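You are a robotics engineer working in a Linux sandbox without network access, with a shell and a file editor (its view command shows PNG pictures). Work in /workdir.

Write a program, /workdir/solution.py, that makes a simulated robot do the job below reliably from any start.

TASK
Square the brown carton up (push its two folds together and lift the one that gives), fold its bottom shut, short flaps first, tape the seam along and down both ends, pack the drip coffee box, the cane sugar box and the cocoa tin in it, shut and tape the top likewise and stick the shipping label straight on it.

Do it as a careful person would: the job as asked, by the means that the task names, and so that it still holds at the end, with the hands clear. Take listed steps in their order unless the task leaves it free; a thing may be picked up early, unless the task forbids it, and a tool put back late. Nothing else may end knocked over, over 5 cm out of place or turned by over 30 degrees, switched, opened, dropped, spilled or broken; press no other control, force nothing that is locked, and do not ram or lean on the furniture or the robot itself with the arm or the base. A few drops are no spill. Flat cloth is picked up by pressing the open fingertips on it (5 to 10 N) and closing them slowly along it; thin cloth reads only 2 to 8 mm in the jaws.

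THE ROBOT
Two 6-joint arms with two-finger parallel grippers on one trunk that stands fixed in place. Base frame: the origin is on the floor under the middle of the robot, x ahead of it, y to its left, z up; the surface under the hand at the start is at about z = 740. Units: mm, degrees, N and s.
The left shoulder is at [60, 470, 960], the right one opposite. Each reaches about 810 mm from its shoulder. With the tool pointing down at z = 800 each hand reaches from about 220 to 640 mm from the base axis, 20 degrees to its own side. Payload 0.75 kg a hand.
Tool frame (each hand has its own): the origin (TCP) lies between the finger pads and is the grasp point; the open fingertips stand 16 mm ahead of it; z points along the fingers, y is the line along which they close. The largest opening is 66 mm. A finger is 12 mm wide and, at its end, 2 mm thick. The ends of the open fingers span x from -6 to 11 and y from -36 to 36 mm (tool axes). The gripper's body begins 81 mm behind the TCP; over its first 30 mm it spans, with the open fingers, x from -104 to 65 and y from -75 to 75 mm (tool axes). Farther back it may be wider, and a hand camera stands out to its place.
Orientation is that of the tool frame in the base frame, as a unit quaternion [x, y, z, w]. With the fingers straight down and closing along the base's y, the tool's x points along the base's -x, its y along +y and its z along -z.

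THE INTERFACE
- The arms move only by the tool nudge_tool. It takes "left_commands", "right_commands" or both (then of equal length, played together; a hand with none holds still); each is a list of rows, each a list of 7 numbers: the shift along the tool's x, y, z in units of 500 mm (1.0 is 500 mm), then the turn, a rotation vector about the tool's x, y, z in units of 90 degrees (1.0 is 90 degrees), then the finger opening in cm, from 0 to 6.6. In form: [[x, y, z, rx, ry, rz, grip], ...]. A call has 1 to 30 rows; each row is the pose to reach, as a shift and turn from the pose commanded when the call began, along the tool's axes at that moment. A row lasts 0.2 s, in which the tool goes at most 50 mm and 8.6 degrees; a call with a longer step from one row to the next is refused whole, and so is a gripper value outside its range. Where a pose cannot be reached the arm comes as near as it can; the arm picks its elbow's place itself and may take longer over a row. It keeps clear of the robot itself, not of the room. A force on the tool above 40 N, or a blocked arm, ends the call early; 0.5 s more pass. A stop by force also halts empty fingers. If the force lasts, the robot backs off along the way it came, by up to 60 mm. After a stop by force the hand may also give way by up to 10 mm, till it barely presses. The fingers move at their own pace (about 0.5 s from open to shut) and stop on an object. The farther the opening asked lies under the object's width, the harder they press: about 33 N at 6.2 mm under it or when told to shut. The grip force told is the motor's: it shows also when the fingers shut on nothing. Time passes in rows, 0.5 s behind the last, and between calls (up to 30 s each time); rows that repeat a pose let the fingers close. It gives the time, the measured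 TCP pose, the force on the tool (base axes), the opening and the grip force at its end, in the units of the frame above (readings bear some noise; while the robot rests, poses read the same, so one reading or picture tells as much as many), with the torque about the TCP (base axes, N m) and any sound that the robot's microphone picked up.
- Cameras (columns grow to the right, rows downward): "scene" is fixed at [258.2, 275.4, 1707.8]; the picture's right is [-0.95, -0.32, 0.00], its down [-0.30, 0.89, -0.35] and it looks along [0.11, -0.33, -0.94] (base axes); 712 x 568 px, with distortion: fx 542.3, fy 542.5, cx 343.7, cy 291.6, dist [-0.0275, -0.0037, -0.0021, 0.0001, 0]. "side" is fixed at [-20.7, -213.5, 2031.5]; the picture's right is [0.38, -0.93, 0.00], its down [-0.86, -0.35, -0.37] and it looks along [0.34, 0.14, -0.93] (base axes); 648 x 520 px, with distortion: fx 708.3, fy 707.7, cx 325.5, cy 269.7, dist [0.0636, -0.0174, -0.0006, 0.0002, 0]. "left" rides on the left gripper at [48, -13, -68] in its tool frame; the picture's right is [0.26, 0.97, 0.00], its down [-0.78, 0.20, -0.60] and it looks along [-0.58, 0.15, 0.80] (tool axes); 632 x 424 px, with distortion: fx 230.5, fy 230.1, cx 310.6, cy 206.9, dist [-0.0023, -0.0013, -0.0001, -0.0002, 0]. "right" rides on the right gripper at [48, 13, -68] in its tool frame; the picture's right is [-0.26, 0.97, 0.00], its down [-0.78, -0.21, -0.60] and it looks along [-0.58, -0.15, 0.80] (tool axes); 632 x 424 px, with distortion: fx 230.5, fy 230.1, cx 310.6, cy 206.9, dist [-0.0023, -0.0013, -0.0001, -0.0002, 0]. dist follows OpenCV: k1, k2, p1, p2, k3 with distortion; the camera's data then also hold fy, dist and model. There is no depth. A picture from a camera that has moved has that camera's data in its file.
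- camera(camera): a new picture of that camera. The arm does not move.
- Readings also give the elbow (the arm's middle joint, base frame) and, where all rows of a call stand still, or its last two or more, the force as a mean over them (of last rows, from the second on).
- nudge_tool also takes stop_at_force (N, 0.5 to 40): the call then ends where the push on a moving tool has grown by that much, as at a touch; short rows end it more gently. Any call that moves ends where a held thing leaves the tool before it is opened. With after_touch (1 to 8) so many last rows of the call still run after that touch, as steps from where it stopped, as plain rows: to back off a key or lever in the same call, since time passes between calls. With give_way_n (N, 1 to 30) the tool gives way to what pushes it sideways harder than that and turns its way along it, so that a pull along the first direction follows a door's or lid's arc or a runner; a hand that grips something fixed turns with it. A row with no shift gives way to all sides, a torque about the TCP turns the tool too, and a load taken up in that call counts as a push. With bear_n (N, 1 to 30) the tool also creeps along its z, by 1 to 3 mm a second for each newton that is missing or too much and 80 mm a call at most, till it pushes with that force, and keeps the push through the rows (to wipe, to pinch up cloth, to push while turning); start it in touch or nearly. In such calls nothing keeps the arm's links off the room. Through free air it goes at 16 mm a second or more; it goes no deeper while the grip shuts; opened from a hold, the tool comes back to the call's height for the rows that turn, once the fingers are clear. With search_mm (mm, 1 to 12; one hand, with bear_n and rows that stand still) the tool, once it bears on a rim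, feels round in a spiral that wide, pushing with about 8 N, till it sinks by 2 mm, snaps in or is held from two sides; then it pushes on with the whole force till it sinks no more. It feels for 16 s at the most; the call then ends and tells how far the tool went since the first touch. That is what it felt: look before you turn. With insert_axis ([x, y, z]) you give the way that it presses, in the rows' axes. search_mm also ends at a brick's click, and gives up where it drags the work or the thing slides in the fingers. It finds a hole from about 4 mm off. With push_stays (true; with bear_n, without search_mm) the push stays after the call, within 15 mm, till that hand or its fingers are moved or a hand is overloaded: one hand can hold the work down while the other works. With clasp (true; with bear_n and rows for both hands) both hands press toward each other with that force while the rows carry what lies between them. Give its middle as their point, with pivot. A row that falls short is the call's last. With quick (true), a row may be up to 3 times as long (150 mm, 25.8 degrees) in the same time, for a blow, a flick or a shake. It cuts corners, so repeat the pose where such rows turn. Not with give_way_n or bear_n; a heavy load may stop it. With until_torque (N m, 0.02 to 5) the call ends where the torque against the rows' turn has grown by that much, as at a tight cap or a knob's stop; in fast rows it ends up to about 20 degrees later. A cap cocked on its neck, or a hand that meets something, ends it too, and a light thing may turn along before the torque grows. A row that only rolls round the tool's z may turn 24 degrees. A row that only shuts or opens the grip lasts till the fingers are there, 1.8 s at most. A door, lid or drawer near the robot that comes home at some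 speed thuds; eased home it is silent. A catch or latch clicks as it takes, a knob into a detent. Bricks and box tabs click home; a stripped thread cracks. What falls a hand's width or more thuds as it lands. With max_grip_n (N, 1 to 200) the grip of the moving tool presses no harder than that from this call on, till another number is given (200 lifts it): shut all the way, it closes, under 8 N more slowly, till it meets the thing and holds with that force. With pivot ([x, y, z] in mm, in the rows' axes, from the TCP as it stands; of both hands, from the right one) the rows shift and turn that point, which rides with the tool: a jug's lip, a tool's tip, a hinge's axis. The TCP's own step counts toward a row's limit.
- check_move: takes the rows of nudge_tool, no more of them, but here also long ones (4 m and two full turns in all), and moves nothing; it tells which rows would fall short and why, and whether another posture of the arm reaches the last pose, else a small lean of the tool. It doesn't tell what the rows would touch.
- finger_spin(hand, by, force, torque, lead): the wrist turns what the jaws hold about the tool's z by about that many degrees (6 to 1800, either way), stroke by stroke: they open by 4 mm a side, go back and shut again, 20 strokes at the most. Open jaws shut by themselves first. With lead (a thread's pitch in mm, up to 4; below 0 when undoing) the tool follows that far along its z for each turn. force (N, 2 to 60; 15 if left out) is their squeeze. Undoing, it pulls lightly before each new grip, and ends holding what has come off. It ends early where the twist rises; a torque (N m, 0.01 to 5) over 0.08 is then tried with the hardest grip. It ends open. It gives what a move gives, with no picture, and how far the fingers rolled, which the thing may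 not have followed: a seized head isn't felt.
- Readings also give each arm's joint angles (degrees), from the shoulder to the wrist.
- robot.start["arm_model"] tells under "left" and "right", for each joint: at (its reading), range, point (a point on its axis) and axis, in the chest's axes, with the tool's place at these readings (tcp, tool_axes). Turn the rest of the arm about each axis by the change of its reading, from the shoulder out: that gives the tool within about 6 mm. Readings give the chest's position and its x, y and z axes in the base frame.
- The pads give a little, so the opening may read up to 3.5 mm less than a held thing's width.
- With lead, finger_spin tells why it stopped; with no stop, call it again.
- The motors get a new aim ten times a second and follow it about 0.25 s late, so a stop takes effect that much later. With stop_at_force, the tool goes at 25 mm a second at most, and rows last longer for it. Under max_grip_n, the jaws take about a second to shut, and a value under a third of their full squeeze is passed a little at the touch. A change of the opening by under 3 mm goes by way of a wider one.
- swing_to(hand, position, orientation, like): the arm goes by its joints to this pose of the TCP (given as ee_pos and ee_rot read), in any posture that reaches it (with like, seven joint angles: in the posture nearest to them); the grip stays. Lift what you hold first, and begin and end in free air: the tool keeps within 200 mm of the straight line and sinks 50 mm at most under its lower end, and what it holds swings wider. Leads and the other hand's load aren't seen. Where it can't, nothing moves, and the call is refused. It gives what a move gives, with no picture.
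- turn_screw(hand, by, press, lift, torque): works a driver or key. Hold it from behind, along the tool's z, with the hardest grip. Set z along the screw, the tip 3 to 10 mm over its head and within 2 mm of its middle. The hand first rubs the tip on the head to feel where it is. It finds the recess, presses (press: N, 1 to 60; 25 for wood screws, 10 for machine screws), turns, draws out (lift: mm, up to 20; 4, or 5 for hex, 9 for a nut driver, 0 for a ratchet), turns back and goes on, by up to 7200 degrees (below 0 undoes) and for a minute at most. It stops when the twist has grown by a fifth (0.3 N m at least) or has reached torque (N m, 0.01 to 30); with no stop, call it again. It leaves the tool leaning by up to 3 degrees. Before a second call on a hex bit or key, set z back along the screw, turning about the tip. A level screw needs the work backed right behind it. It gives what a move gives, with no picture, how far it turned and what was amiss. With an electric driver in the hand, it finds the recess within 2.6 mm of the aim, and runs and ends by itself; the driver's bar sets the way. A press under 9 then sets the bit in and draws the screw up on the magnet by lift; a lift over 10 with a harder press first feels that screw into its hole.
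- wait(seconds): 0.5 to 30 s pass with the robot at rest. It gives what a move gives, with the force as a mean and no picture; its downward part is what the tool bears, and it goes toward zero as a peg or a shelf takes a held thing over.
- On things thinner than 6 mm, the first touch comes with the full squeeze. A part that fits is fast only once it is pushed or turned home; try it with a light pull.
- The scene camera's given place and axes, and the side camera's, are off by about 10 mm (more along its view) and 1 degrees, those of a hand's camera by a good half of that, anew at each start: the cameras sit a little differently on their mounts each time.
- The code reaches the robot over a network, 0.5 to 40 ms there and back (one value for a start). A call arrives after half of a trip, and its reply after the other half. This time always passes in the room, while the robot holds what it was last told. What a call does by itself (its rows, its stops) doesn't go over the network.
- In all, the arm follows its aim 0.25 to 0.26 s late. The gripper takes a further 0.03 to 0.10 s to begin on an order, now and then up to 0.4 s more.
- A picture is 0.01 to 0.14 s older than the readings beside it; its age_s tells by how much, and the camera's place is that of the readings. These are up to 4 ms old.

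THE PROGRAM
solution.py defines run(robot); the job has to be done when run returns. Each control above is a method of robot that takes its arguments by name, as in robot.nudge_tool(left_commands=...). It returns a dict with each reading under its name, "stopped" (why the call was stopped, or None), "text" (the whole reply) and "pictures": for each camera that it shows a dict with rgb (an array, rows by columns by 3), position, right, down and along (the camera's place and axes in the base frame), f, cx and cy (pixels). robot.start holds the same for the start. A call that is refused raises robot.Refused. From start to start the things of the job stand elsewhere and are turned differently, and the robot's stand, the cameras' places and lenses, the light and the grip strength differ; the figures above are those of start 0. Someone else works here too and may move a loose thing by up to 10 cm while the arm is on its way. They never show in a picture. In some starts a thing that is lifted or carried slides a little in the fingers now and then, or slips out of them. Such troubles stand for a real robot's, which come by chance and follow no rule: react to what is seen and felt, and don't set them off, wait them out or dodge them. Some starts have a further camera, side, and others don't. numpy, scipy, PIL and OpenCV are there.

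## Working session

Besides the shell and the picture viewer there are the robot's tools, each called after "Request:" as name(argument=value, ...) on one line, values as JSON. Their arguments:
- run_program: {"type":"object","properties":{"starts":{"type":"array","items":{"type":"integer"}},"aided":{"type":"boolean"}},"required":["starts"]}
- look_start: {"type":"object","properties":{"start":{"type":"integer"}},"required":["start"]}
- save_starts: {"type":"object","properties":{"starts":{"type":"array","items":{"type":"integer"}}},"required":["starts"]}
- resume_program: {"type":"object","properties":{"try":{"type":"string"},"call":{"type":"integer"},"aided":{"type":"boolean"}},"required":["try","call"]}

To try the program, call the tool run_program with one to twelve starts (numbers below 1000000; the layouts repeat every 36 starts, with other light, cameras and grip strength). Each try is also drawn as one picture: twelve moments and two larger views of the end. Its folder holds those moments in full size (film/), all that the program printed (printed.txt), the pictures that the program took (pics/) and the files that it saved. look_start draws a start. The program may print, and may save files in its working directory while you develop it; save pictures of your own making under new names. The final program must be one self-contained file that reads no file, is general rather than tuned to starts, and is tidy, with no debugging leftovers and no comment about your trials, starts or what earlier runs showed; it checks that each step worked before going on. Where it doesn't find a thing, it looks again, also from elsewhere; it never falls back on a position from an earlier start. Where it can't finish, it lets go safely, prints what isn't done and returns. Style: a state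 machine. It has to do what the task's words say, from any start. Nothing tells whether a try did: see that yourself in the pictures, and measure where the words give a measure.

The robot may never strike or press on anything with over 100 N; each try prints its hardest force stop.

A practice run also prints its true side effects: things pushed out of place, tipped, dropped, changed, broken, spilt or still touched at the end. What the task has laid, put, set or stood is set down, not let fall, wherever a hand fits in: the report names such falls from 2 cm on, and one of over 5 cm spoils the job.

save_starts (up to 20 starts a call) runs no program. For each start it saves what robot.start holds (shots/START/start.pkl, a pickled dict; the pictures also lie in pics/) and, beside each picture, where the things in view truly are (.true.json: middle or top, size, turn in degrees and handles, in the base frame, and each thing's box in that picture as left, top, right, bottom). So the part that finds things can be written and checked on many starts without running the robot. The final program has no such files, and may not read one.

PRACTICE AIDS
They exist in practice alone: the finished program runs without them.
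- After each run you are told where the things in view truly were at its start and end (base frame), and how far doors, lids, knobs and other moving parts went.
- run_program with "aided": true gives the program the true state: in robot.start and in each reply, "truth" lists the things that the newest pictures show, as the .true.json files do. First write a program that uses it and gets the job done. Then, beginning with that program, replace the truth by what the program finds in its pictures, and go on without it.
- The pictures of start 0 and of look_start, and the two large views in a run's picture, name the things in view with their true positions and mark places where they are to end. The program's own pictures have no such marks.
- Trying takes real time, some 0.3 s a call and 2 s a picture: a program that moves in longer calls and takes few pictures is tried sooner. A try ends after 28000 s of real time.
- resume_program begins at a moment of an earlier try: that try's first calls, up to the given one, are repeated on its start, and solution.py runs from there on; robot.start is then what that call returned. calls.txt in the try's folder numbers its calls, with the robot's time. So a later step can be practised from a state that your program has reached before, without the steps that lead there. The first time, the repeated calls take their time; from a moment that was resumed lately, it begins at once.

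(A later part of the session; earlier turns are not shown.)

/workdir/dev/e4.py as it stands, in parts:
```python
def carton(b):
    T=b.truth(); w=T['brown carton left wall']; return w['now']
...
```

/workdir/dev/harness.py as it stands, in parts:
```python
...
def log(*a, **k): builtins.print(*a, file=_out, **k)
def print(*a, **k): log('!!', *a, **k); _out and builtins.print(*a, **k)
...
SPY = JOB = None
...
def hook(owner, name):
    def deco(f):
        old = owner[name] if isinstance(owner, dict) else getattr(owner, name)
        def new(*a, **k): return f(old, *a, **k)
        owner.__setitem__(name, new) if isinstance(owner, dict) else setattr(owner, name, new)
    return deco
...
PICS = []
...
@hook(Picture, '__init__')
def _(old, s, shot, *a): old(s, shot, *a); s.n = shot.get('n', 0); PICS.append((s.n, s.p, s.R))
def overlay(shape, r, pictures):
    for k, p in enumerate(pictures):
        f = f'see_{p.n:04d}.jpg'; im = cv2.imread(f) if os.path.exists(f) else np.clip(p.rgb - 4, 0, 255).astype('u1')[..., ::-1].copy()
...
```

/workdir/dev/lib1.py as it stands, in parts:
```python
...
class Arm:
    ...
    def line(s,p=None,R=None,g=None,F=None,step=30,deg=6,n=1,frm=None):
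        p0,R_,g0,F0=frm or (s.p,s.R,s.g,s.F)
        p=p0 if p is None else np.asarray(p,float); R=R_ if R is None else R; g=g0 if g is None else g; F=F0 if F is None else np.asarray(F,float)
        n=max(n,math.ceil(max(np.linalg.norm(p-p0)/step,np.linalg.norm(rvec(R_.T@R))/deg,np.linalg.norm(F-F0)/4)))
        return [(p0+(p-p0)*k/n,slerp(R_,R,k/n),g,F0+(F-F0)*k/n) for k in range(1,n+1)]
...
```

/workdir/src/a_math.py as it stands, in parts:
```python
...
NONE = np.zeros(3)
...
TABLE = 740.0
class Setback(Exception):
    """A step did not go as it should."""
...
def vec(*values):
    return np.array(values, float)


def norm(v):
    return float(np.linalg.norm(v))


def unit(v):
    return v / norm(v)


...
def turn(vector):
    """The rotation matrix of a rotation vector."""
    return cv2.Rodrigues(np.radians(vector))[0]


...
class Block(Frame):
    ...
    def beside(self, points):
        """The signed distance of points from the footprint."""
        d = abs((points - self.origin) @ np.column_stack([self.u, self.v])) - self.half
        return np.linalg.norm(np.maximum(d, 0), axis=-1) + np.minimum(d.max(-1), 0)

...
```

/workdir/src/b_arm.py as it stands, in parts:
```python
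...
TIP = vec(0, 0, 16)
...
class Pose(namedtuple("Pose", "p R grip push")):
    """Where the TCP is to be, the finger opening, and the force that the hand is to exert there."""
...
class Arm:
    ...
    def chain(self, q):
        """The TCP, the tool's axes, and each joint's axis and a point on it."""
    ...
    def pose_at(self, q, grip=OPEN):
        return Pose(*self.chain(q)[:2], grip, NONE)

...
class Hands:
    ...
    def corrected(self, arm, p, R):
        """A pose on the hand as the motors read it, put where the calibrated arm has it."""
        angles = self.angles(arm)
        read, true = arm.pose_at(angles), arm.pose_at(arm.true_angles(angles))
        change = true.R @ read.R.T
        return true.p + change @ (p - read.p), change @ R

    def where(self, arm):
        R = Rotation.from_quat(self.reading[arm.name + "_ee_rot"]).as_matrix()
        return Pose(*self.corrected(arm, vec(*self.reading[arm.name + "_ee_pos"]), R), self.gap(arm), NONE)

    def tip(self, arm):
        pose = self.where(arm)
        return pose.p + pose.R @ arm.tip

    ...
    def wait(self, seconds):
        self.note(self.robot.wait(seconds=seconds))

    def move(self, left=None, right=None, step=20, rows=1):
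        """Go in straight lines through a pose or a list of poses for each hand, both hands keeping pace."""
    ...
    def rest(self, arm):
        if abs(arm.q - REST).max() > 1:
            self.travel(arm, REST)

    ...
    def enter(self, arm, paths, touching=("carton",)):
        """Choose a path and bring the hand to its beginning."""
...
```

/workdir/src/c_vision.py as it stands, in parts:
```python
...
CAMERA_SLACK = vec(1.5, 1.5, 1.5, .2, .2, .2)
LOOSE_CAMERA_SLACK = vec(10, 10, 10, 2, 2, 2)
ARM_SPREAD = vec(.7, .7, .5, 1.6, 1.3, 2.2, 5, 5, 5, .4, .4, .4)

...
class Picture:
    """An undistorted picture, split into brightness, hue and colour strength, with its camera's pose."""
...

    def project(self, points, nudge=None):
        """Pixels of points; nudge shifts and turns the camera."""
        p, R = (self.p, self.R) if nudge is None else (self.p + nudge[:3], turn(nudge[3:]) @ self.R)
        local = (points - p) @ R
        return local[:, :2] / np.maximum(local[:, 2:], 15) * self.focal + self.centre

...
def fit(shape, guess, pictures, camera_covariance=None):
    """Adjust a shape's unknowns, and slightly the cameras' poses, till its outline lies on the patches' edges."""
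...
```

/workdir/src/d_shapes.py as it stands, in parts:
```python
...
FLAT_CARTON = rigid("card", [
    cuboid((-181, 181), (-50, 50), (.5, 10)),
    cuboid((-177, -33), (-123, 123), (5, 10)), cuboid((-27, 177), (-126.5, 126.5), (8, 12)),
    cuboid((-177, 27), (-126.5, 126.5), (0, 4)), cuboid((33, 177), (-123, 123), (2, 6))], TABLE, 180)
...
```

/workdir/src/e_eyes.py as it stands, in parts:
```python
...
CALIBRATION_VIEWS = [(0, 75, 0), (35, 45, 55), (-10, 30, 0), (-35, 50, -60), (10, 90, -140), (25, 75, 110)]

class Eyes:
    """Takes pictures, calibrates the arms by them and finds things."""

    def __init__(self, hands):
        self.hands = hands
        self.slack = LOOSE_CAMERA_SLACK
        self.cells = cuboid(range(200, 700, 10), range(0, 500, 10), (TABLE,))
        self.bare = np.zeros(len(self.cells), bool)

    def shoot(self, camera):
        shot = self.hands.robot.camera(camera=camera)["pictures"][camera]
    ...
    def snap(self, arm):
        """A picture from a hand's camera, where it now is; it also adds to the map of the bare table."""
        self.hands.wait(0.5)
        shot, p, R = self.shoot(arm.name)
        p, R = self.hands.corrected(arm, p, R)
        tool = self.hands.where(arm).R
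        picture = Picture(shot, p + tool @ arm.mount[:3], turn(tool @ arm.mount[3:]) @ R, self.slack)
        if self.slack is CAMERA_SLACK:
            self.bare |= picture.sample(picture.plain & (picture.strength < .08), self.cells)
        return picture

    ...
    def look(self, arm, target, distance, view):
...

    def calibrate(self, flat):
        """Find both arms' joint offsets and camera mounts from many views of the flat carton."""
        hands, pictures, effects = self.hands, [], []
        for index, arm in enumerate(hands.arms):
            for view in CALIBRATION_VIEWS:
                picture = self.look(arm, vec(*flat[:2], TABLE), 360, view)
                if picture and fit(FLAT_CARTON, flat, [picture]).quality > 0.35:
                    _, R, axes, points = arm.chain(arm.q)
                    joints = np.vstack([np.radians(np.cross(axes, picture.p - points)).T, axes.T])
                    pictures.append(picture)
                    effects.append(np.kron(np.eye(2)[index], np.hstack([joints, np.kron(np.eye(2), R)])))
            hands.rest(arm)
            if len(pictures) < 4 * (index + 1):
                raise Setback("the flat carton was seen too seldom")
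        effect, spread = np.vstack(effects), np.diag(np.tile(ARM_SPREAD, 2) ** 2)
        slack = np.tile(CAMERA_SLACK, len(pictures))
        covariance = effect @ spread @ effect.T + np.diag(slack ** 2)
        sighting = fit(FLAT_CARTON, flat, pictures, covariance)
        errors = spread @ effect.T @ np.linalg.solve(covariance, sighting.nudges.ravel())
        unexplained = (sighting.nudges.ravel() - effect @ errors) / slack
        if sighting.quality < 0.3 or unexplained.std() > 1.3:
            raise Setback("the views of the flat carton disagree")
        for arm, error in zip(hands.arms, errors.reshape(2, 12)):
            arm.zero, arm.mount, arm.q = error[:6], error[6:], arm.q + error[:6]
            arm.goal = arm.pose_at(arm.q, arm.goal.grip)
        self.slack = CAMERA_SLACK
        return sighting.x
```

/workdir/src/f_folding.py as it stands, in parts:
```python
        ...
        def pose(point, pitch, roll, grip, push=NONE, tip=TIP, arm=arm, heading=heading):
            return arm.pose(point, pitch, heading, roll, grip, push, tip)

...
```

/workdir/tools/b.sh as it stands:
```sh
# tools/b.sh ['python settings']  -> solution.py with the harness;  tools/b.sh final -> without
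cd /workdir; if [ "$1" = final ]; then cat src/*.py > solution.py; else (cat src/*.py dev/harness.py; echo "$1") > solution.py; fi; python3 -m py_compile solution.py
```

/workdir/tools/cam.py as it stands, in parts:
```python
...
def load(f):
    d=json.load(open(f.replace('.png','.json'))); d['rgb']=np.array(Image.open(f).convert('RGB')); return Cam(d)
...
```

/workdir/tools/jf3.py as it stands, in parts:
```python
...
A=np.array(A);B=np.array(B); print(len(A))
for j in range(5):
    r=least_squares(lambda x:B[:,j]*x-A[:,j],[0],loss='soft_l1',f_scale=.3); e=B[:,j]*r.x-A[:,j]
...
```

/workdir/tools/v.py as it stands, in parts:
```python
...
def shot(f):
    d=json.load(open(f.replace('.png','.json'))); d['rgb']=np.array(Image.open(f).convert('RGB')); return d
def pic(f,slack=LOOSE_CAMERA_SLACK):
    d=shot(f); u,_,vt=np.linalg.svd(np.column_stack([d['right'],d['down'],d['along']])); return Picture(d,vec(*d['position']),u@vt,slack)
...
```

View /workdir/view/m.png

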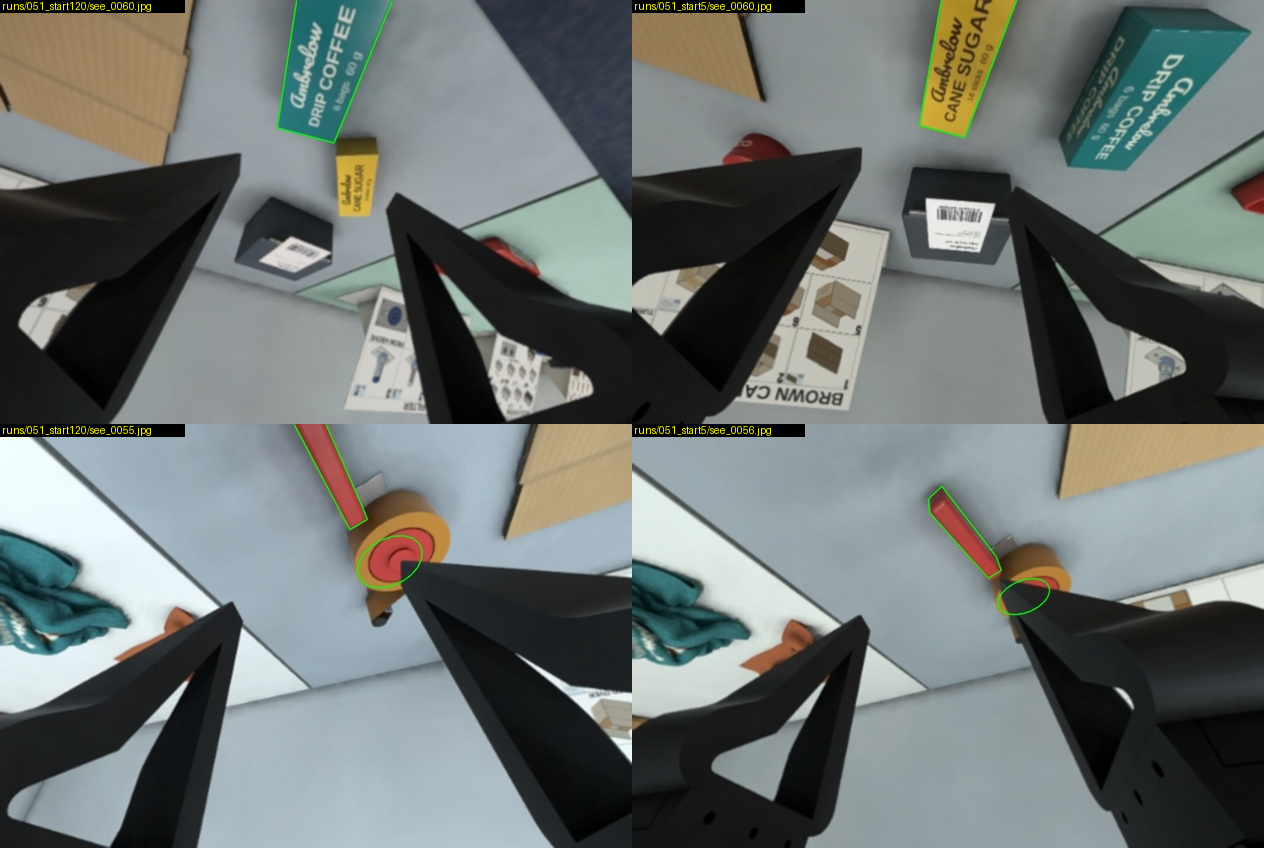

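```bash
cd /workdir; ls shots | wc -l; ls shots/0 shots/0/pics 2>/dev/null | head -20; cat > /tmp/a.py <<'E'
exec(open('/workdir/tools/v.py').read())
fs=sorted(glob.glob('/workdir/runs/051_start120/pics/*_left.png'))
P=[pic(f) for f in fs]; print(len(P))
m=np.max([p.value for p in P],0); 
p=P[0]; p.p=vec(48,-13,-68); u,_,vt=np.linalg.svd(np.column_stack([(.26,.97,0),(-.78,.2,-.6),(-.58,.15,.8)])); p.R=u@vt
im=cv2.cvtColor(np.clip(255*(m/255)**.6,0,255).astype('u1'),cv2.COLOR_GRAY2BGR); im=cv2.resize(im,None,fx=2,fy=2,interpolation=cv2.INTER_CUBIC)
for s in(1,-1):
    t=[(-5,33*s,16),(5,33*s,16),(5,35*s,16)]; b=[(-5-7,33*s,-34),(5+13.4,33*s,-34),(5+13.4,53*s,-34)]
    for a,c in [(t[0],t[1]),(t[1],t[2]),*zip(t,b)]:
        q=p.project(np.array([a,c],float))*2+.5; cv2.line(im,q[0].round().astype(int),q[1].round().astype(int),(0,255,0),1)
cv2.imwrite('/workdir/view/m.png',im)
d=shot(fs[0]); print({k:v for k,v in d.items() if k!='rgb'})
E
python3 /tmp/a.py
```

```text
36
shots/0:
pics
start.pkl

shots/0/pics:
000_left.json
000_left.png
000_left.true.json
000_right.json
000_right.png
000_right.true.json
000_scene.json
000_scene.png
000_scene.true.json
000_side.json
000_side.png
000_side.true.json
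15
{'position': [268.9, 150.8, 1119.4], 'right': [-0.2515, 0.9677, 0.0196], 'down': [0.7858, 0.1924, 0.5877], 'along': [0.565, 0.1631, -0.8088], 'f': 230.5, 'cx': 310.6, 'cy': 206.9, 'fy': 230.1, 'dist': [-0.0023, -0.0013, -0.0001, -0.0002, 0], 'model': 'radial', 'age_s': 0.03}
```

View /workdir/view/m.png

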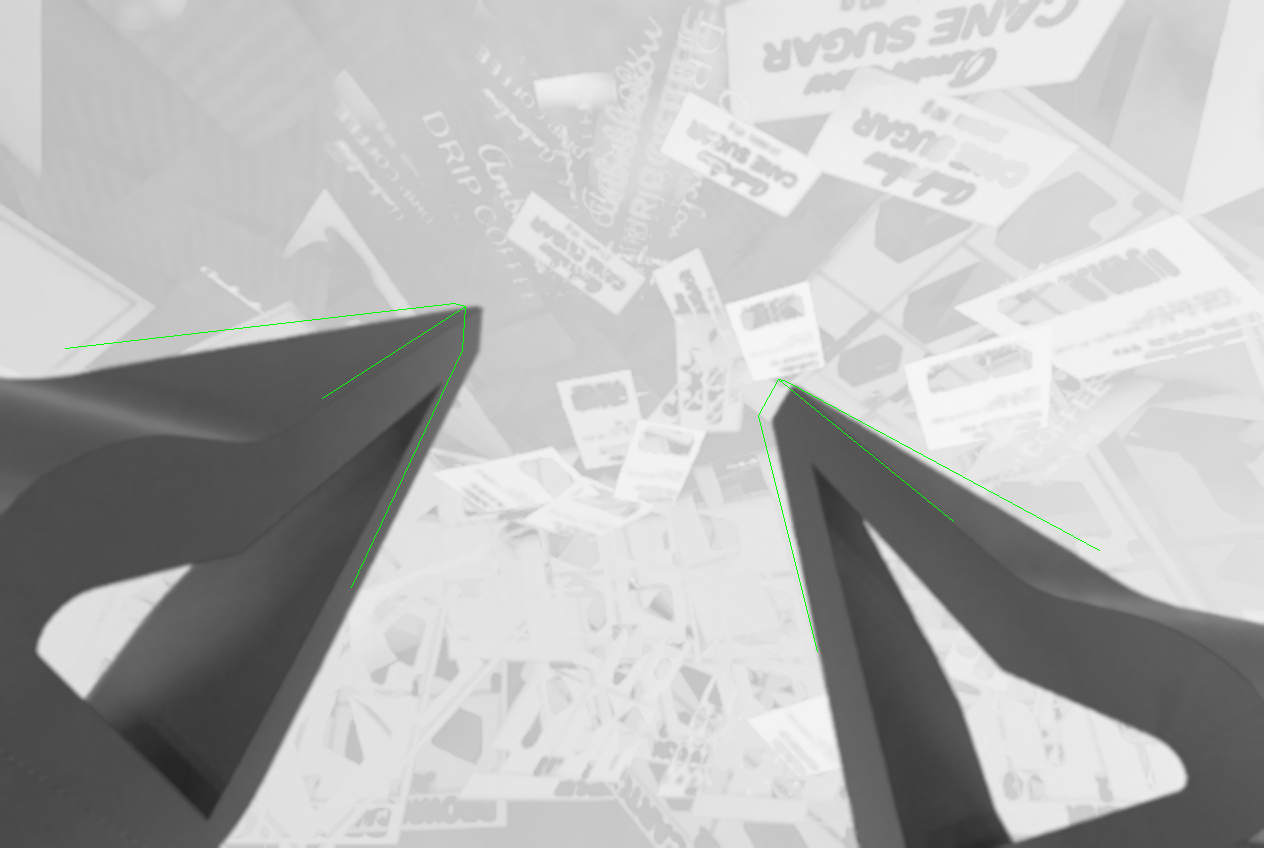

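```bash
cd /workdir; cat > tools/fingers.py <<'E'
exec(open('/workdir/tools/v.py').read())
from scipy.optimize import least_squares
np.set_printoptions(precision=2)
def edges(m):
    xa,xb,ta,tb,tc,yo,yi,zt=m; out=[]
    for s in(1,-1):
        A,B,C=vec(xa,s*yi,zt),vec(xb,s*yi,zt),vec(xb,s*yo,zt)
        for p,d,ts in((A,vec(-ta,0,-1),np.linspace(3,55,14)),(A,B-A,np.linspace(.25,.75,4)),(C,vec(tb,s*tc,-1),np.linspace(3,42,14))):
            out+=[(p+t*d,p+t*d+unit(d),vec(0,s*38,0)) for t in ts]
    return np.array(out)
def measure(p,E,mount,reach):
    a,b,c=(p.project(E[:,k],mount) for k in range(3)); n=(b-a)[:,::-1]*(1,-1); n/=np.linalg.norm(n,axis=1)[:,None]; n*=np.sign(((a-c)*n).sum(1))[:,None]
    o=np.arange(-reach,reach+.1,.5); pr=(a[:,None]+n[:,None]*o[:,None]).astype('f4'); v=cv2.remap(p.value,pr[...,0],pr[...,1],cv2.INTER_LINEAR,None,cv2.BORDER_REPLICATE)
    if reach>5: g=np.diff(np.log(np.clip(v,30,110)),axis=1); k=g.argmax(1); return a+n*(o[k]+.25)[:,None],n,g.max(1)>.04
    lo,hi=v[:,:1],v[:,-1:]; d=o[0]-.25+.5*np.clip((hi-v)/np.maximum(hi-lo,1),0,1).sum(1); return a+n*d[:,None],n,(hi-lo)[:,0]>35
S=vec(5,5,5,.5,.5,.5)
def solve(p,E,q,n,ok,x): return least_squares(lambda x:np.r_[(((p.project(E[:,0],x)-q)*n).sum(1)*ok)/.5,x/S],x,loss='cauchy',f_scale=3).x
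def mount(p,E,x=None):
    if x is None:
        x=np.zeros(6)
        for r in(30,20,12,8):
            q,n,ok=measure(p,E,x,r); x=least_squares(lambda x:np.r_[(((p.project(E[:,0],x)-q)*n).sum(1)*ok)/(r/6),x/S],x,loss='cauchy').x
    for r in(4,4): q,n,ok=measure(p,E,x,r); x=solve(p,E,q,n,ok,x)
    return x,(q,n,ok)
P=[]
for s in range(36):
    st=pickle.load(open(f'/workdir/shots/{s}/start.pkl','rb'))
    for h in('left','right'):
        p=pic(f'/workdir/shots/{s}/pics/000_{h}.png'); T=Rotation.from_quat(st[h+'_ee_rot']).as_matrix(); p.p,p.R=T.T@(p.p-st[h+'_ee_pos']),T.T@p.R; P.append(p)
print(np.mean([p.p for p in P[::2]],0),np.std([p.p for p in P[::2]],0),np.mean([p.p for p in P[1::2]],0), np.std([p.focal for p in P],0))
m=vec(-5,5,.14,.2,.36,35,33,16); M=[None]*len(P)
for it in range(4):
    E=edges(m); R=[mount(p,E,None if it<2 else x) for p,x in zip(P,M)]; M=[r[0] for r in R]
    # Schur step on the model
    H=np.diag(1/vec(2,2,.1,.1,.1,1,.5,.5)**2); g=H@(m-vec(-5,5,.14,.2,.36,35,33,16)); res=[]
    for p,(x,(q,n,ok)) in zip(P,R):
        f=lambda m,x:((p.project(edges(m)[:,0],x)-q)*n).sum(1)*ok/.5
        e=f(m,x); w=1/(1+(e/2)**2); Jm=np.array([(f(m+1e-3*d,x)-e)/1e-3 for d in np.eye(8)]).T; Jx=np.array([(f(m,x+1e-3*d)-e)/1e-3 for d in np.eye(6)]).T
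        A=Jx.T@(Jx*w[:,None])+np.diag(1/S**2); B=Jx.T@(Jm*w[:,None]); H+=Jm.T@(Jm*w[:,None])-B.T@np.linalg.solve(A,B); g+=Jm.T@(e*w)-B.T@np.linalg.solve(A,Jx.T@(e*w)+x/S**2); res.append(np.where(ok,e*.5,np.nan))
    m=m-np.linalg.solve(H,g); print(m,'rms',np.nanmedian(abs(np.array(res))))
M=np.array(M); print(M[::2].mean(0),M[::2].std(0)); print(M[1::2].mean(0),M[1::2].std(0)); print(np.nanmedian(res[::2],0).round(1)); print(np.nanmedian(res[1::2],0).round(1)); print(M[10],M[11]); print(np.nanmedian(abs(np.array(res)),1))
E
python3 tools/fingers.py
```

```text
[ 47.34 -12.48 -66.85] [1.27 1.02 0.95] [ 47.52  12.53 -68.25] [0. 0.]
[-2.18  8.39  0.16  0.25  0.28 32.03 32.75 15.94] rms 0.28693454851725997
[-1.86  8.64  0.17  0.26  0.24 32.07 32.78 16.33] rms 0.15360221847285493
[-1.85  8.65  0.17  0.26  0.24 32.07 32.79 16.32] rms 0.12507327271850138
[-1.86  8.65  0.17  0.26  0.24 32.05 32.8  16.33] rms 0.12631781374643766
[-0.53  3.31 -1.13  1.56 -0.01  0.36] [3.87 3.51 6.16 0.65 0.68 0.36]
[-0.63 -2.7   0.18 -1.81 -0.02 -0.44] [4.25 2.55 5.48 0.65 0.74 0.4 ]
[ 0.1  0.1  0.1  0.1  0.1  0.1  0.   0.   0.1  0.  -0.  -0.1  0.1 -0.1 -0.1 -0.1 -0.1 -0.1  0.1  0.1  0.1  0.1  0.   0.  -0.   0.  -0.  -0.  -0.  -0.  -0.   0.  -0.1
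 -0.1 -0.2 -0.1 -0.1 -0.1 -0.  -0.1 -0.   0.1  0.1  0.2  0.2  0.3  0.   0.   0.   0.1  0.3 -0.2 -0.1 -0.1 -0.1 -0.  -0.   0.   0.  -0.   0.   0.   0.   0.1]
[-0.2 -0.2 -0.2 -0.2 -0.1 -0.1 -0.1 -0.  -0.   0.1  0.1  0.1  0.3  0.1  0.1  0.1  0.   0.1  0.2 -0.1 -0.  -0.1 -0.1 -0.1 -0.1 -0.   0.  -0.   0.   0.   0.1  0.1  0.1
  0.1  0.1  0.1  0.1  0.   0.1  0.   0.  -0.  -0.  -0.   0.  -0.  -0.1 -0.1 -0.1 -0.   0.1  0.   0.   0.   0.  -0.  -0.  -0.  -0.   0.   0.   0.  -0.   0. ]
[ 2.06  5.06 -3.22  1.64  0.37  0.07] [ 6.33  1.83 -9.78 -2.83  0.52 -0.18]
[0.11 0.14 0.13 0.16 0.21 0.13 0.13 0.15 0.16 0.14 0.07 0.16 0.11 0.11 0.1  0.11 0.13 0.09 0.14 0.15 0.16 0.12 0.17 0.25 0.1  0.09 0.11 0.15 0.3  0.14 0.12 0.22 0.1
 0.18 0.08 0.11 0.18 0.16 0.16 0.19 0.13 0.09 0.15 0.08 0.09 0.12 0.16 0.09 0.15 0.09 0.1  0.06 0.09 0.1  0.26 0.17 0.06 0.09 0.09 0.21 0.09 0.13 0.11 0.13 0.09 0.11
 0.11 0.16 0.13 0.14 0.12 0.09]
```

```bash
cd /workdir; python3 - <<'E'
s=open('tools/fingers.py').read()
s=s.replace("def edges(m):\n    xa,xb,ta,tb,tc,yo,yi,zt=m; out=[]\n    for s in(1,-1):","def edges(m,h):\n    xa,xb,ta,tb,tc,yo,yi,zt,ty=m[:9]; out=[]\n    for s in(1,-1):\n        d=m[9:]*s*h; xa,xb,ta,tb,tc,yo,yi,zt,ty=m[:9]+d")
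s=s.replace("vec(-ta,0,-1)","vec(-ta,s*ty,-1)").replace("S=vec(5,5,5,.5,.5,.5)","S=vec(5,5,5,.35,.35,.35)")
s=s.replace("m=vec(-5,5,.14,.2,.36,35,33,16); M","m0=np.r_[-3,7,.16,.25,.3,33,33,16,0,[0]*9]; m=m0; ms=np.r_[2,2,.1,.1,.1,2,.5,.5,.05,eval(sys.argv[1])]; M")
s=s.replace("E=edges(m); R=[mount(p,E,None if it<2 else x) for p,x in zip(P,M)]","R=[mount(p,edges(m,np.sign(p.p[1])),None if it<2 else x) for p,x in zip(P,M)]")
s=s.replace("H=np.diag(1/vec(2,2,.1,.1,.1,1,.5,.5)**2); g=H@(m-vec(-5,5,.14,.2,.36,35,33,16))","H=np.diag(1/ms**2); g=H@(m-m0)")
s=s.replace("edges(m)[:,0]","edges(m,np.sign(p.p[1]))[:,0]").replace("np.eye(8)","np.eye(18)").replace("range(4)","range(5)")
s=s[:s.index("print(np.nanmedian(res[::2]")]+"print(M[10],M[11])\n"
open('tools/fingers.py','w').write(s)
E
python3 tools/fingers.py "[1e-4]*9" | tail -4 & python3 tools/fingers.py "[1e-4,1e-4,1e-4,1e-4,.05,1,1e-4,1e-4,1e-4]" | tail -4; wait;  python3 tools/fingers.py "[.5,.5,.02,.02,.05,1,1e-4,1e-4,.02]" | tail -4
```

```text
[-0.94  8.57  0.36  0.21  0.42 34.81 32.47 15.7   0.1  -0.    0.    0.   -0.    0.    0.   -0.    0.   -0.  ] rms 0.07620857584021044
[-0.27  0.44 -0.31 -0.04  0.02 -0.09] [4.47 4.5  5.99 0.3  0.38 0.27]
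[-0.36  0.43  1.14 -0.06 -0.02  0.06] [5.05 3.44 5.39 0.34 0.34 0.36]
[ 3.1   2.17 -2.08  0.09 -0.08 -0.4 ] [ 7.55  6.69 -7.61 -0.37 -0.14  0.51]
[-1.01  8.87  0.36  0.2   0.44 33.63 32.5  15.72  0.1   0.    0.   -0.   -0.   -0.    0.36 -0.    0.    0.  ] rms 0.07333002566924701
[-0.29  0.5  -0.34 -0.04  0.02 -0.02] [4.51 4.58 5.98 0.3  0.36 0.26]
[-0.38  0.41  1.11 -0.06 -0.02  0.01] [5.1  3.49 5.39 0.34 0.33 0.36]
[ 3.14  2.23 -2.11  0.1  -0.15 -0.33] [ 7.56  6.8  -7.62 -0.31 -0.2   0.51]
[-1.01  8.86  0.36  0.2   0.44 33.75 32.49 15.72  0.1   0.03  0.13  0.   -0.    0.01 -0.01  0.    0.    0.  ] rms 0.07170630410122031
[-0.29  0.49 -0.34 -0.05  0.02 -0.  ] [4.5  4.58 5.98 0.3  0.37 0.26]
[-0.38  0.41  1.12 -0.05 -0.02 -0.01] [5.09 3.5  5.39 0.34 0.33 0.36]
[ 3.12  2.21 -2.11  0.07 -0.14 -0.32] [ 7.54  6.86 -7.59 -0.28 -0.2   0.52]
```

```bash
cd /workdir; python3 - <<'E'
s=open('src/e_eyes.py').read()
old=s[s.index("    def calibrate(self, flat):"):]
new='''    def calibrate(self, flat):
        """Find both cameras' mounts from the fingers, then the joints' offsets from many views of the flat carton."""
        hands, pictures, effects, mounts = self.hands, [], [], []
        for index, arm in enumerate(hands.arms):
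            own = []
            for view in CALIBRATION_VIEWS:
                picture = self.look(arm, vec(*flat[:2], TABLE), 360, view)
                if picture and fit(FLAT_CARTON, flat, [picture]).quality > 0.35:
                    _, R, axes, points = arm.chain(arm.q)
                    joints = np.vstack([np.radians(np.cross(axes, picture.p - points)).T, axes.T])
                    effects.append(np.kron(np.eye(2)[index], np.hstack([joints, np.kron(np.eye(2), R)])))
                    own.append((picture, hands.where(arm)))
            hands.rest(arm)
            if len(own) < 4:
                raise Setback("the flat carton was seen too seldom")
            mounts.append(camera_mount(*own[0], np.max([picture.value for picture, _ in own], axis=0)))
            pictures += [picture.remounted(tool.R, mounts[-1]) for picture, tool in own]
        effect, spread = np.vstack(effects), np.diag(np.tile(ARM_SPREAD, 2) ** 2)
        slack = np.tile(CAMERA_SLACK, len(pictures))
        covariance = effect @ spread @ effect.T + np.diag(slack ** 2)
        sighting = fit(FLAT_CARTON, flat, pictures, covariance)
        errors = spread @ effect.T @ np.linalg.solve(covariance, sighting.nudges.ravel())
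        unexplained = (sighting.nudges.ravel() - effect @ errors) / slack
        if sighting.quality < 0.3 or unexplained.std() > 1.3:
            raise Setback("the views of the flat carton disagree")
        for arm, mount, error in zip(hands.arms, mounts, errors.reshape(2, 12)):
            arm.zero, arm.mount, arm.q = error[:6], mount + error[6:], arm.q + error[:6]
            arm.goal = arm.pose_at(arm.q, arm.goal.grip)
        self.slack = CAMERA_SLACK
        return sighting.x


'''
s=s.replace(old,new)
s=s.replace('''        p, R = self.hands.corrected(arm, p, R)
        tool = self.hands.where(arm).R
        picture = Picture(shot, p + tool @ arm.mount[:3], turn(tool @ arm.mount[3:]) @ R, self.slack)
''','''        picture = Picture(shot, *self.hands.corrected(arm, p, R), self.slack)
        picture.remounted(self.hands.where(arm).R, arm.mount)
''')
s=s.replace('''

class Eyes:''','''

# The edges of an open finger in the hand camera's view: where each begins, its way, and the steps along it.
FINGER_EDGES = [((-0.9, 32.5, 15.7), (-.36, .1, -1), range(3, 56, 4)), ((-0.9, 32.5, 15.7), (1, 0, 0), range(3, 8)),
                ((8.6, 34.8, 15.7), (.21, .42, -1), range(3, 43, 3))]


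def camera_mount(picture, tool, brightest):
    """How a hand's camera sits on its mount, from where it shows the fingers: they are dark in every picture."""
    triples = np.array([[np.add(start, np.multiply(way, step)), np.add(start, np.multiply(way, step + 1)), (3, 38, 0)]
                        for start, way, steps in FINGER_EDGES for step in steps])
    points, ahead, within = (tool.p + np.vstack([triples, triples * (1, -1, 1)]) @ tool.R.T).transpose(1, 0, 2)
    nudge, prior = np.zeros(6), np.diag(MOUNT_SPREAD ** -2)
    for reach in (32, 24, 16, 12, 8, 4, 3, 3):
        pixels = picture.project(points, nudge)
        normals = (picture.project(ahead, nudge) - pixels)[:, ::-1] * (1, -1)
        normals *= (np.sign(((pixels - picture.project(within, nudge)) * normals).sum(1)) / np.hypot(*normals.T))[:, None]
        offsets = np.arange(-reach, reach, 0.25)
        probes = (pixels[:, None] + normals[:, None] * offsets[:, None]).astype("f4")
        profile = cv2.remap(brightest, probes[..., 0], probes[..., 1], cv2.INTER_LINEAR, None, cv2.BORDER_REPLICATE)
        rise = (profile[:, 6:] - profile[:, :-6]) * (profile[:, :-6] < 100)
        error = offsets[rise.argmax(1) + 3]
        jacobian = np.array([((picture.project(points, nudge + step) - pixels) * normals).sum(1) / 0.1
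                             for step in 0.1 * np.eye(6)]).T
        weighted = jacobian.T * (rise.max(1) > 10) / ((reach / 5) ** 2 + error ** 2)
        nudge += np.linalg.solve(weighted @ jacobian + prior, weighted @ error - prior @ nudge)
    if np.median(abs(error)) > 0.8:
        raise Setback("the fingers were not made out")
    return (nudge.reshape(2, 3) @ tool.R).ravel()


class Eyes:''')
open('src/e_eyes.py','w').write(s)
s=open('src/c_vision.py').read()
s=s.replace("ARM_SPREAD = vec(.7, .7, .5, 1.6, 1.3, 2.2, 5, 5, 5, .4, .4, .4)","MOUNT_SPREAD = vec(5, 5, 5, .4, .4, .4)\nARM_SPREAD = vec(.7, .7, .5, 1.6, 1.3, 2.2, .4, .4, .4, .2, .2, .2)   # joint offsets, and what is left of the mount")
s=s.replace('''    def project(self, points''','''    def remounted(self, tool_axes, mount):
        self.p, self.R = self.p + tool_axes @ mount[:3], turn(tool_axes @ mount[3:]) @ self.R
        return self

    def project(self, points''')
open('src/c_vision.py','w').write(s)
E
sed -i 's/\[a-d\]_/[a-e]_/' tools/v.py
cat > /tmp/a.py <<'E'
exec(open('/workdir/tools/v.py').read())
np.set_printoptions(precision=2)
M=[]
for s in range(36):
    st=pickle.load(open(f'/workdir/shots/{s}/start.pkl','rb'))
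    for h in('left','right'):
        p=pic(f'/workdir/shots/{s}/pics/000_{h}.png'); T=Rotation.from_quat(st[h+'_ee_rot']).as_matrix()
        try: M.append(camera_mount(p,Pose(vec(*st[h+'_ee_pos']),T,66,NONE),p.value))
        except Setback: print('fail',s,h); M.append(np.zeros(6))
M=np.array(M); print(M[10],M[11],M.mean(0),M.std(0))
E
python3 /tmp/a.py
```

```text
[ 3.4   2.1  -2.01  0.08 -0.24 -0.41] [ 7.81  6.99 -7.53 -0.23 -0.27  0.59] [-0.02  0.46  0.54 -0.05 -0.18 -0.01] [4.78 4.06 5.75 0.3  0.34 0.33]
```

```bash
cd /workdir; grep -n "camera_mount\|remounted" src/*.py | head
python3 - <<'E'
s=open('/workdir/dev/harness.py').read()
s=s.replace("s.n = shot.get('n', 0); PICS.append((s.n, s.p, s.R))","s.n = shot.get('n', 0); PICS.append((s.n, s.p, s.R))\n@hook(Picture, 'remounted')\ndef _(old, s, *a): old(s, *a); PICS.append((s.n, s.p, s.R)); return s")
open('/workdir/dev/harness.py','w').write(s)
E
python3 - <<'E'
import pickle
L,P=pickle.load(open('/workdir/runs/051_start120/log.pkl','rb'))
for n,name,r in L:
    if n==55:
        t=r['truth']; t=t['things'] if isinstance(t,dict) else t
        for x in t:
            if 'gun' in x['name']: print(x)
E
```

```text
src/c_vision.py:37:    def remounted(self, tool_axes, mount):
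src/e_eyes.py:13:def camera_mount(picture, tool, brightest):
src/e_eyes.py:56:        picture.remounted(self.hands.where(arm).R, arm.mount)
src/e_eyes.py:116:            mounts.append(camera_mount(*own[0], np.max([picture.value for picture, _ in own], axis=0)))
src/e_eyes.py:117:            pictures += [picture.remounted(tool.R, mounts[-1]) for picture, tool in own]
{'name': 'red tape gun', 'centre': [457.0, -458.0, 769.0], 'size': [307.0, 125.0, 58.0], 'yaw': 10.0, 'tilt': 0, 'foot_top_z': [740.0, 798.0], 'handles': [[368.0, -491.0, 769.0]]}
```

```bash
cd /workdir; cat > dev/x1.py <<'E'
STOP=('clear_table',)
@hook(Job,'survey')
def _(old,s):
    r=old(s); h=s.hands; g=SPY.T['red tape gun']; c=vec(*g['centre']); log('GUN',g)
    for view in [(0,85,0),(30,55,0),(-30,60,0),(0,40,0),(20,70,90),(-20,70,-90),(60,60,0)]:
        p=s.eyes.look(h.right,c,290,view); log('  gunpic',SPY.n,p is not None)
    for arm in h.arms:
        B=list(h.blocks.values())
        spot=max((vec(x,y,TABLE) for x in range(400,520,10) for y in (range(60,380,10) if arm is h.left else range(-420,-250,10))),key=lambda p:min(b.beside(p) for b in B))
        arm.tip=TIP
        for pitch,roll in ((85,0),(50,0),(50,180)):
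            P=lambda z,f=0:arm.pose(spot+z*Z,pitch,None,roll,0,-f*Z)
            try: h.enter(arm,[[P(120),P(60)]])
            except Setback as e: log(e); continue
            h.move(**{arm.name:P(15)}); h.move(**{arm.name:P(0,7)},step=3); h.wait(.5); w=h.where(arm); log('  touch',arm.name,pitch,roll,'tip z %.1f'%(h.tip(arm)[2]-TABLE),'x-axis z %.2f'%w.R[2,0]); h.move(**{arm.name:P(120)})
        h.rest(arm)
    return r
E
tools/b.sh "$(cat dev/x1.py)"
```

```text
(no output)
```

Request:
run_program(starts=[120,5,22], aided=true)

```text
start 120: the program ran to its end; ended at 333 s after 264 calls; force stops 4, the hardest at 52 N; side effects: none; picture: runs/052_start120/film.png
truly, at the start (base frame, mm): brown carton middle [433.0, -47.0, 742.0], turned -90.0 degrees; drip coffee box middle [317.0, 152.0, 761.0], turned -160.0 degrees; brown carton inside top [388.0, -47.0, 818.0], turned -90.0 degrees; cane sugar box middle [403.0, 263.0, 755.0], turned -139.0 degrees; cocoa tin middle [599.0, 94.0, 760.0], turned 92.0 degrees; shipping label middle [531.0, 258.0, 815.0], turned -90.0 degrees; brown carton front bottom flap middle [344.0, -47.0, 742.0], turned to 0.0 degrees (shut 90.0, open 0.0); brown carton left bottom flap middle [348.0, -17.0, 748.0], turned to 0.0 degrees (shut 90.0, open 0.0); brown carton back bottom flap middle [344.0, -197.0, 751.0], turned to 0.0 degrees (shut 90.0, open 0.0); brown carton left wall middle [433.0, -17.0, 748.0], turned to 2.0 degrees (shut 90.0, open 0.0); brown carton back wall middle [433.0, -197.0, 751.0], turned to 178.0 degrees (shut 90.0, open 0.0); brown carton left top flap middle [518.0, -17.0, 748.0], turned to 0.0 degrees (shut 90.0, open 0.0); brown carton front top flap middle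 [522.0, -47.0, 742.0], turned to 0.0 degrees (shut 90.0, open 0.0); brown carton back top flap middle [522.0, -197.0, 751.0], turned to 0.0 degrees (shut 90.0, open 0.0); label feeder middle [564.0, 258.0, 777.0], turned -90.0 degrees
truly, at the end (base frame, mm): brown carton middle [433.0, -47.0, 742.0], turned -90.0 degrees; drip coffee box middle [316.0, 149.0, 761.0], turned -165.0 degrees; brown carton inside top [388.0, -47.0, 818.0], turned -90.0 degrees; cane sugar box middle [403.0, 263.0, 755.0], turned -139.0 degrees; cocoa tin middle [599.0, 94.0, 760.0], turned 92.0 degrees; shipping label middle [531.0, 258.0, 815.0], turned -90.0 degrees
truly, parts that move: brown carton front bottom flap turns from 90 (shut) to 0 (open) degrees: 0 at the start, 0 to 0 on the way, 0 at the end; brown carton left bottom flap turns from 90 (shut) to 0 (open) degrees: 0 at the start, 0 to 0 on the way, 0 at the end; brown carton back bottom flap turns from 90 (shut) to 0 (open) degrees: 0 at the start, 0 to 0 on the way, 0 at the end; brown carton left wall turns from 90 (shut) to 0 (open) degrees: 2 at the start, 2 to 2 on the way, 2 at the end; brown carton back wall turns from 90 (shut) to 0 (open) degrees: 178 at the start, 178 to 178 on the way, 178 at the end; brown carton left top flap turns from 90 (shut) to 0 (open) degrees: 0 at the start, 0 to 0 on the way, 0 at the end; brown carton front top flap turns from 90 (shut) to 0 (open) degrees: 0 at the start, 0 to 0 on the way, 0 at the end; brown carton back top flap turns from 90 (shut) to 0 (open) degrees: 0 at the start, 0 to 0 on the way, 0 at the end
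survey: stopped in row 5 (right hand): the force on the tool passed its limit at 48 N (the readings are from after the stop); the commanded pose is now the measured one
survey: stopped in row 5 (right hand): the force on the tool passed its limit at 52 N (the readings are from after the stop); the commanded pose is now the measured one
survey: stopped in row 5 (left hand): the force on the tool passed its limit at 41 N (the readings are from after the stop); the commanded pose is now the measured one
survey: stopped in row 5 (left hand): the force on the tool passed its limit at 41 N (the readings are from after the stop); the commanded pose is now the measured one
Not done: squaring the carton, shutting the bottom, taping the bottom, packing the drip coffee box, packing the cane sugar box, packing the cocoa tin, shutting the top, taping the top, the label

start 5: the program ran to its end; ended at 295 s after 242 calls; force stops 4, the hardest at 48 N; side effects: none; picture: runs/052_start5/film.png
truly, at the start (base frame, mm): brown carton middle [369.0, -114.0, 742.0], turned -99.0 degrees; drip coffee box middle [415.0, 275.0, 761.0], turned 12.0 degrees; brown carton inside top [325.0, -106.0, 818.0], turned -99.0 degrees; cane sugar box middle [421.0, 144.0, 755.0], turned 179.0 degrees; cocoa tin middle [583.0, -57.0, 760.0], turned -129.0 degrees; shipping label middle [559.0, 182.0, 815.0], turned -78.0 degrees; brown carton left wall middle [374.0, -84.0, 748.0], turned to 2.0 degrees (shut 90.0, open 0.0); brown carton left bottom flap middle [290.0, -70.0, 748.0], turned to 0.0 degrees (shut 90.0, open 0.0); brown carton front bottom flap middle [281.0, -99.0, 742.0], turned to 0.0 degrees (shut 90.0, open 0.0); brown carton back wall middle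 [345.0, -262.0, 751.0], turned to 178.0 degrees (shut 90.0, open 0.0); brown carton back bottom flap middle [257.0, -247.0, 751.0], turned to 0.0 degrees (shut 90.0, open 0.0); brown carton left top flap middle [457.0, -98.0, 748.0], turned to 0.0 degrees (shut 90.0, open 0.0); label feeder middle [592.0, 188.0, 777.0], turned -78.0 degrees; brown carton front top flap middle [456.0, -128.0, 742.0], turned to 0.0 degrees (shut 90.0, open 0.0); brown carton back top flap middle [432.0, -276.0, 751.0], turned to 0.0 degrees (shut 90.0, open 0.0)
truly, at the end (base frame, mm): brown carton middle [369.0, -114.0, 742.0], turned -99.0 degrees; drip coffee box middle [415.0, 275.0, 761.0], turned 12.0 degrees; brown carton inside top [325.0, -106.0, 818.0], turned -99.0 degrees; cane sugar box middle [421.0, 144.0, 755.0], turned 179.0 degrees; cocoa tin middle [583.0, -57.0, 760.0], turned -129.0 degrees; shipping label middle [559.0, 182.0, 815.0], turned -78.0 degrees
truly, parts that move: brown carton left wall turns from 90 (shut) to 0 (open) degrees: 2 at the start, 2 to 2 on the way, 2 at the end; brown carton left bottom flap turns from 90 (shut) to 0 (open) degrees: 0 at the start, 0 to 0 on the way, 0 at the end; brown carton front bottom flap turns from 90 (shut) to 0 (open) degrees: 0 at the start, 0 to 0 on the way, 0 at the end; brown carton back wall turns from 90 (shut) to 0 (open) degrees: 178 at the start, 178 to 178 on the way, 178 at the end; brown carton back bottom flap turns from 90 (shut) to 0 (open) degrees: 0 at the start, 0 to 0 on the way, 0 at the end; brown carton left top flap turns from 90 (shut) to 0 (open) degrees: 0 at the start, 0 to 0 on the way, 0 at the end; brown carton front top flap turns from 90 (shut) to 0 (open) degrees: 0 at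 the start, 0 to 0 on the way, 0 at the end; brown carton back top flap turns from 90 (shut) to 0 (open) degrees: 0 at the start, 0 to 0 on the way, 0 at the end
survey: stopped in row 5 (left hand): the force on the tool passed its limit at 48 N (the readings are from after the stop); the commanded pose is now the measured one
survey: stopped in row 5 (left hand): the force on the tool passed its limit at 44 N (the readings are from after the stop); the commanded pose is now the measured one
survey: stopped in row 5 (left hand): the force on the tool passed its limit at 44 N (the readings are from after the stop); the commanded pose is now the measured one
survey: stopped in row 5 (left hand): the force on the tool passed its limit at 46 N (the readings are from after the stop); the commanded pose is now the measured one
Not done: squaring the carton, shutting the bottom, taping the bottom, packing the drip coffee box, packing the cane sugar box, packing the cocoa tin, shutting the top, taping the top, the label

start 22: the program ran to its end; ended at 298 s after 240 calls; force stops 4, the hardest at 42 N; side effects: none; picture: runs/052_start22/film.png
truly, at the start (base frame, mm): brown carton middle [495.0, -105.0, 742.0], turned -92.0 degrees; drip coffee box middle [413.0, 121.0, 761.0], turned -94.0 degrees; brown carton inside top [450.0, -104.0, 818.0], turned -92.0 degrees; cane sugar box middle [408.0, 286.0, 755.0], turned 96.0 degrees; cocoa tin middle [523.0, 109.0, 760.0], turned -174.0 degrees; shipping label middle [597.0, 265.0, 815.0], turned -121.0 degrees; brown carton left bottom flap middle [411.0, -73.0, 748.0], turned to 0.0 degrees (shut 90.0, open 0.0); brown carton front bottom flap middle [406.0, -103.0, 742.0], turned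 to 0.0 degrees (shut 90.0, open 0.0); brown carton back bottom flap middle [402.0, -253.0, 751.0], turned to 0.0 degrees (shut 90.0, open 0.0); brown carton left wall middle [495.0, -75.0, 748.0], turned to 2.0 degrees (shut 90.0, open 0.0); brown carton back wall middle [491.0, -255.0, 751.0], turned to 178.0 degrees (shut 90.0, open 0.0); brown carton left top flap middle [580.0, -77.0, 748.0], turned to 0.0 degrees (shut 90.0, open 0.0); brown carton front top flap middle [583.0, -108.0, 742.0], turned to 0.0 degrees (shut 90.0, open 0.0); brown carton back top flap middle [579.0, -257.0, 751.0], turned to 0.0 degrees (shut 90.0, open 0.0); label feeder middle [625.0, 248.0, 777.0], turned -121.0 degrees
truly, at the end (base frame, mm): drip coffee box middle [413.0, 121.0, 761.0], turned -94.0 degrees; brown carton inside top [450.0, -104.0, 818.0], turned -92.0 degrees; cane sugar box middle [408.0, 286.0, 755.0], turned 96.0 degrees; cocoa tin middle [523.0, 109.0, 760.0], turned -174.0 degrees; shipping label middle [597.0, 265.0, 815.0], turned -121.0 degrees
truly, parts that move: brown carton left bottom flap turns from 90 (shut) to 0 (open) degrees: 0 at the start, 0 to 0 on the way, 0 at the end; brown carton front bottom flap turns from 90 (shut) to 0 (open) degrees: 0 at the start, 0 to 0 on the way, 0 at the end; brown carton back bottom flap turns from 90 (shut) to 0 (open) degrees: 0 at the start, 0 to 0 on the way, 0 at the end; brown carton left wall turns from 90 (shut) to 0 (open) degrees: 2 at the start, 2 to 2 on the way, 2 at the end; brown carton back wall turns from 90 (shut) to 0 (open) degrees: 178 at the start, 178 to 178 on the way, 178 at the end; brown carton left top flap turns from 90 (shut) to 0 (open) degrees: 0 at the start, 0 to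 0 on the way, 0 at the end; brown carton front top flap turns from 90 (shut) to 0 (open) degrees: 0 at the start, 0 to 0 on the way, 0 at the end; brown carton back top flap turns from 90 (shut) to 0 (open) degrees: 0 at the start, 0 to 0 on the way, 0 at the end
survey: stopped in row 5 (left hand): the force on the tool passed its limit at 40 N (the readings are from after the stop); the commanded pose is now the measured one
survey: stopped in row 5 (left hand): the force on the tool passed its limit at 42 N (the readings are from after the stop); the commanded pose is now the measured one
survey: stopped in row 5 (left hand): the force on the tool passed its limit at 42 N (the readings are from after the stop); the commanded pose is now the measured one
survey: stopped in row 5 (left hand): the force on the tool passed its limit at 42 N (the readings are from after the stop); the commanded pose is now the measured one
Not done: squaring the carton, shutting the bottom, taping the bottom, packing the drip coffee box, packing the cane sugar box, packing the cocoa tin, shutting the top, taping the top, the label
```

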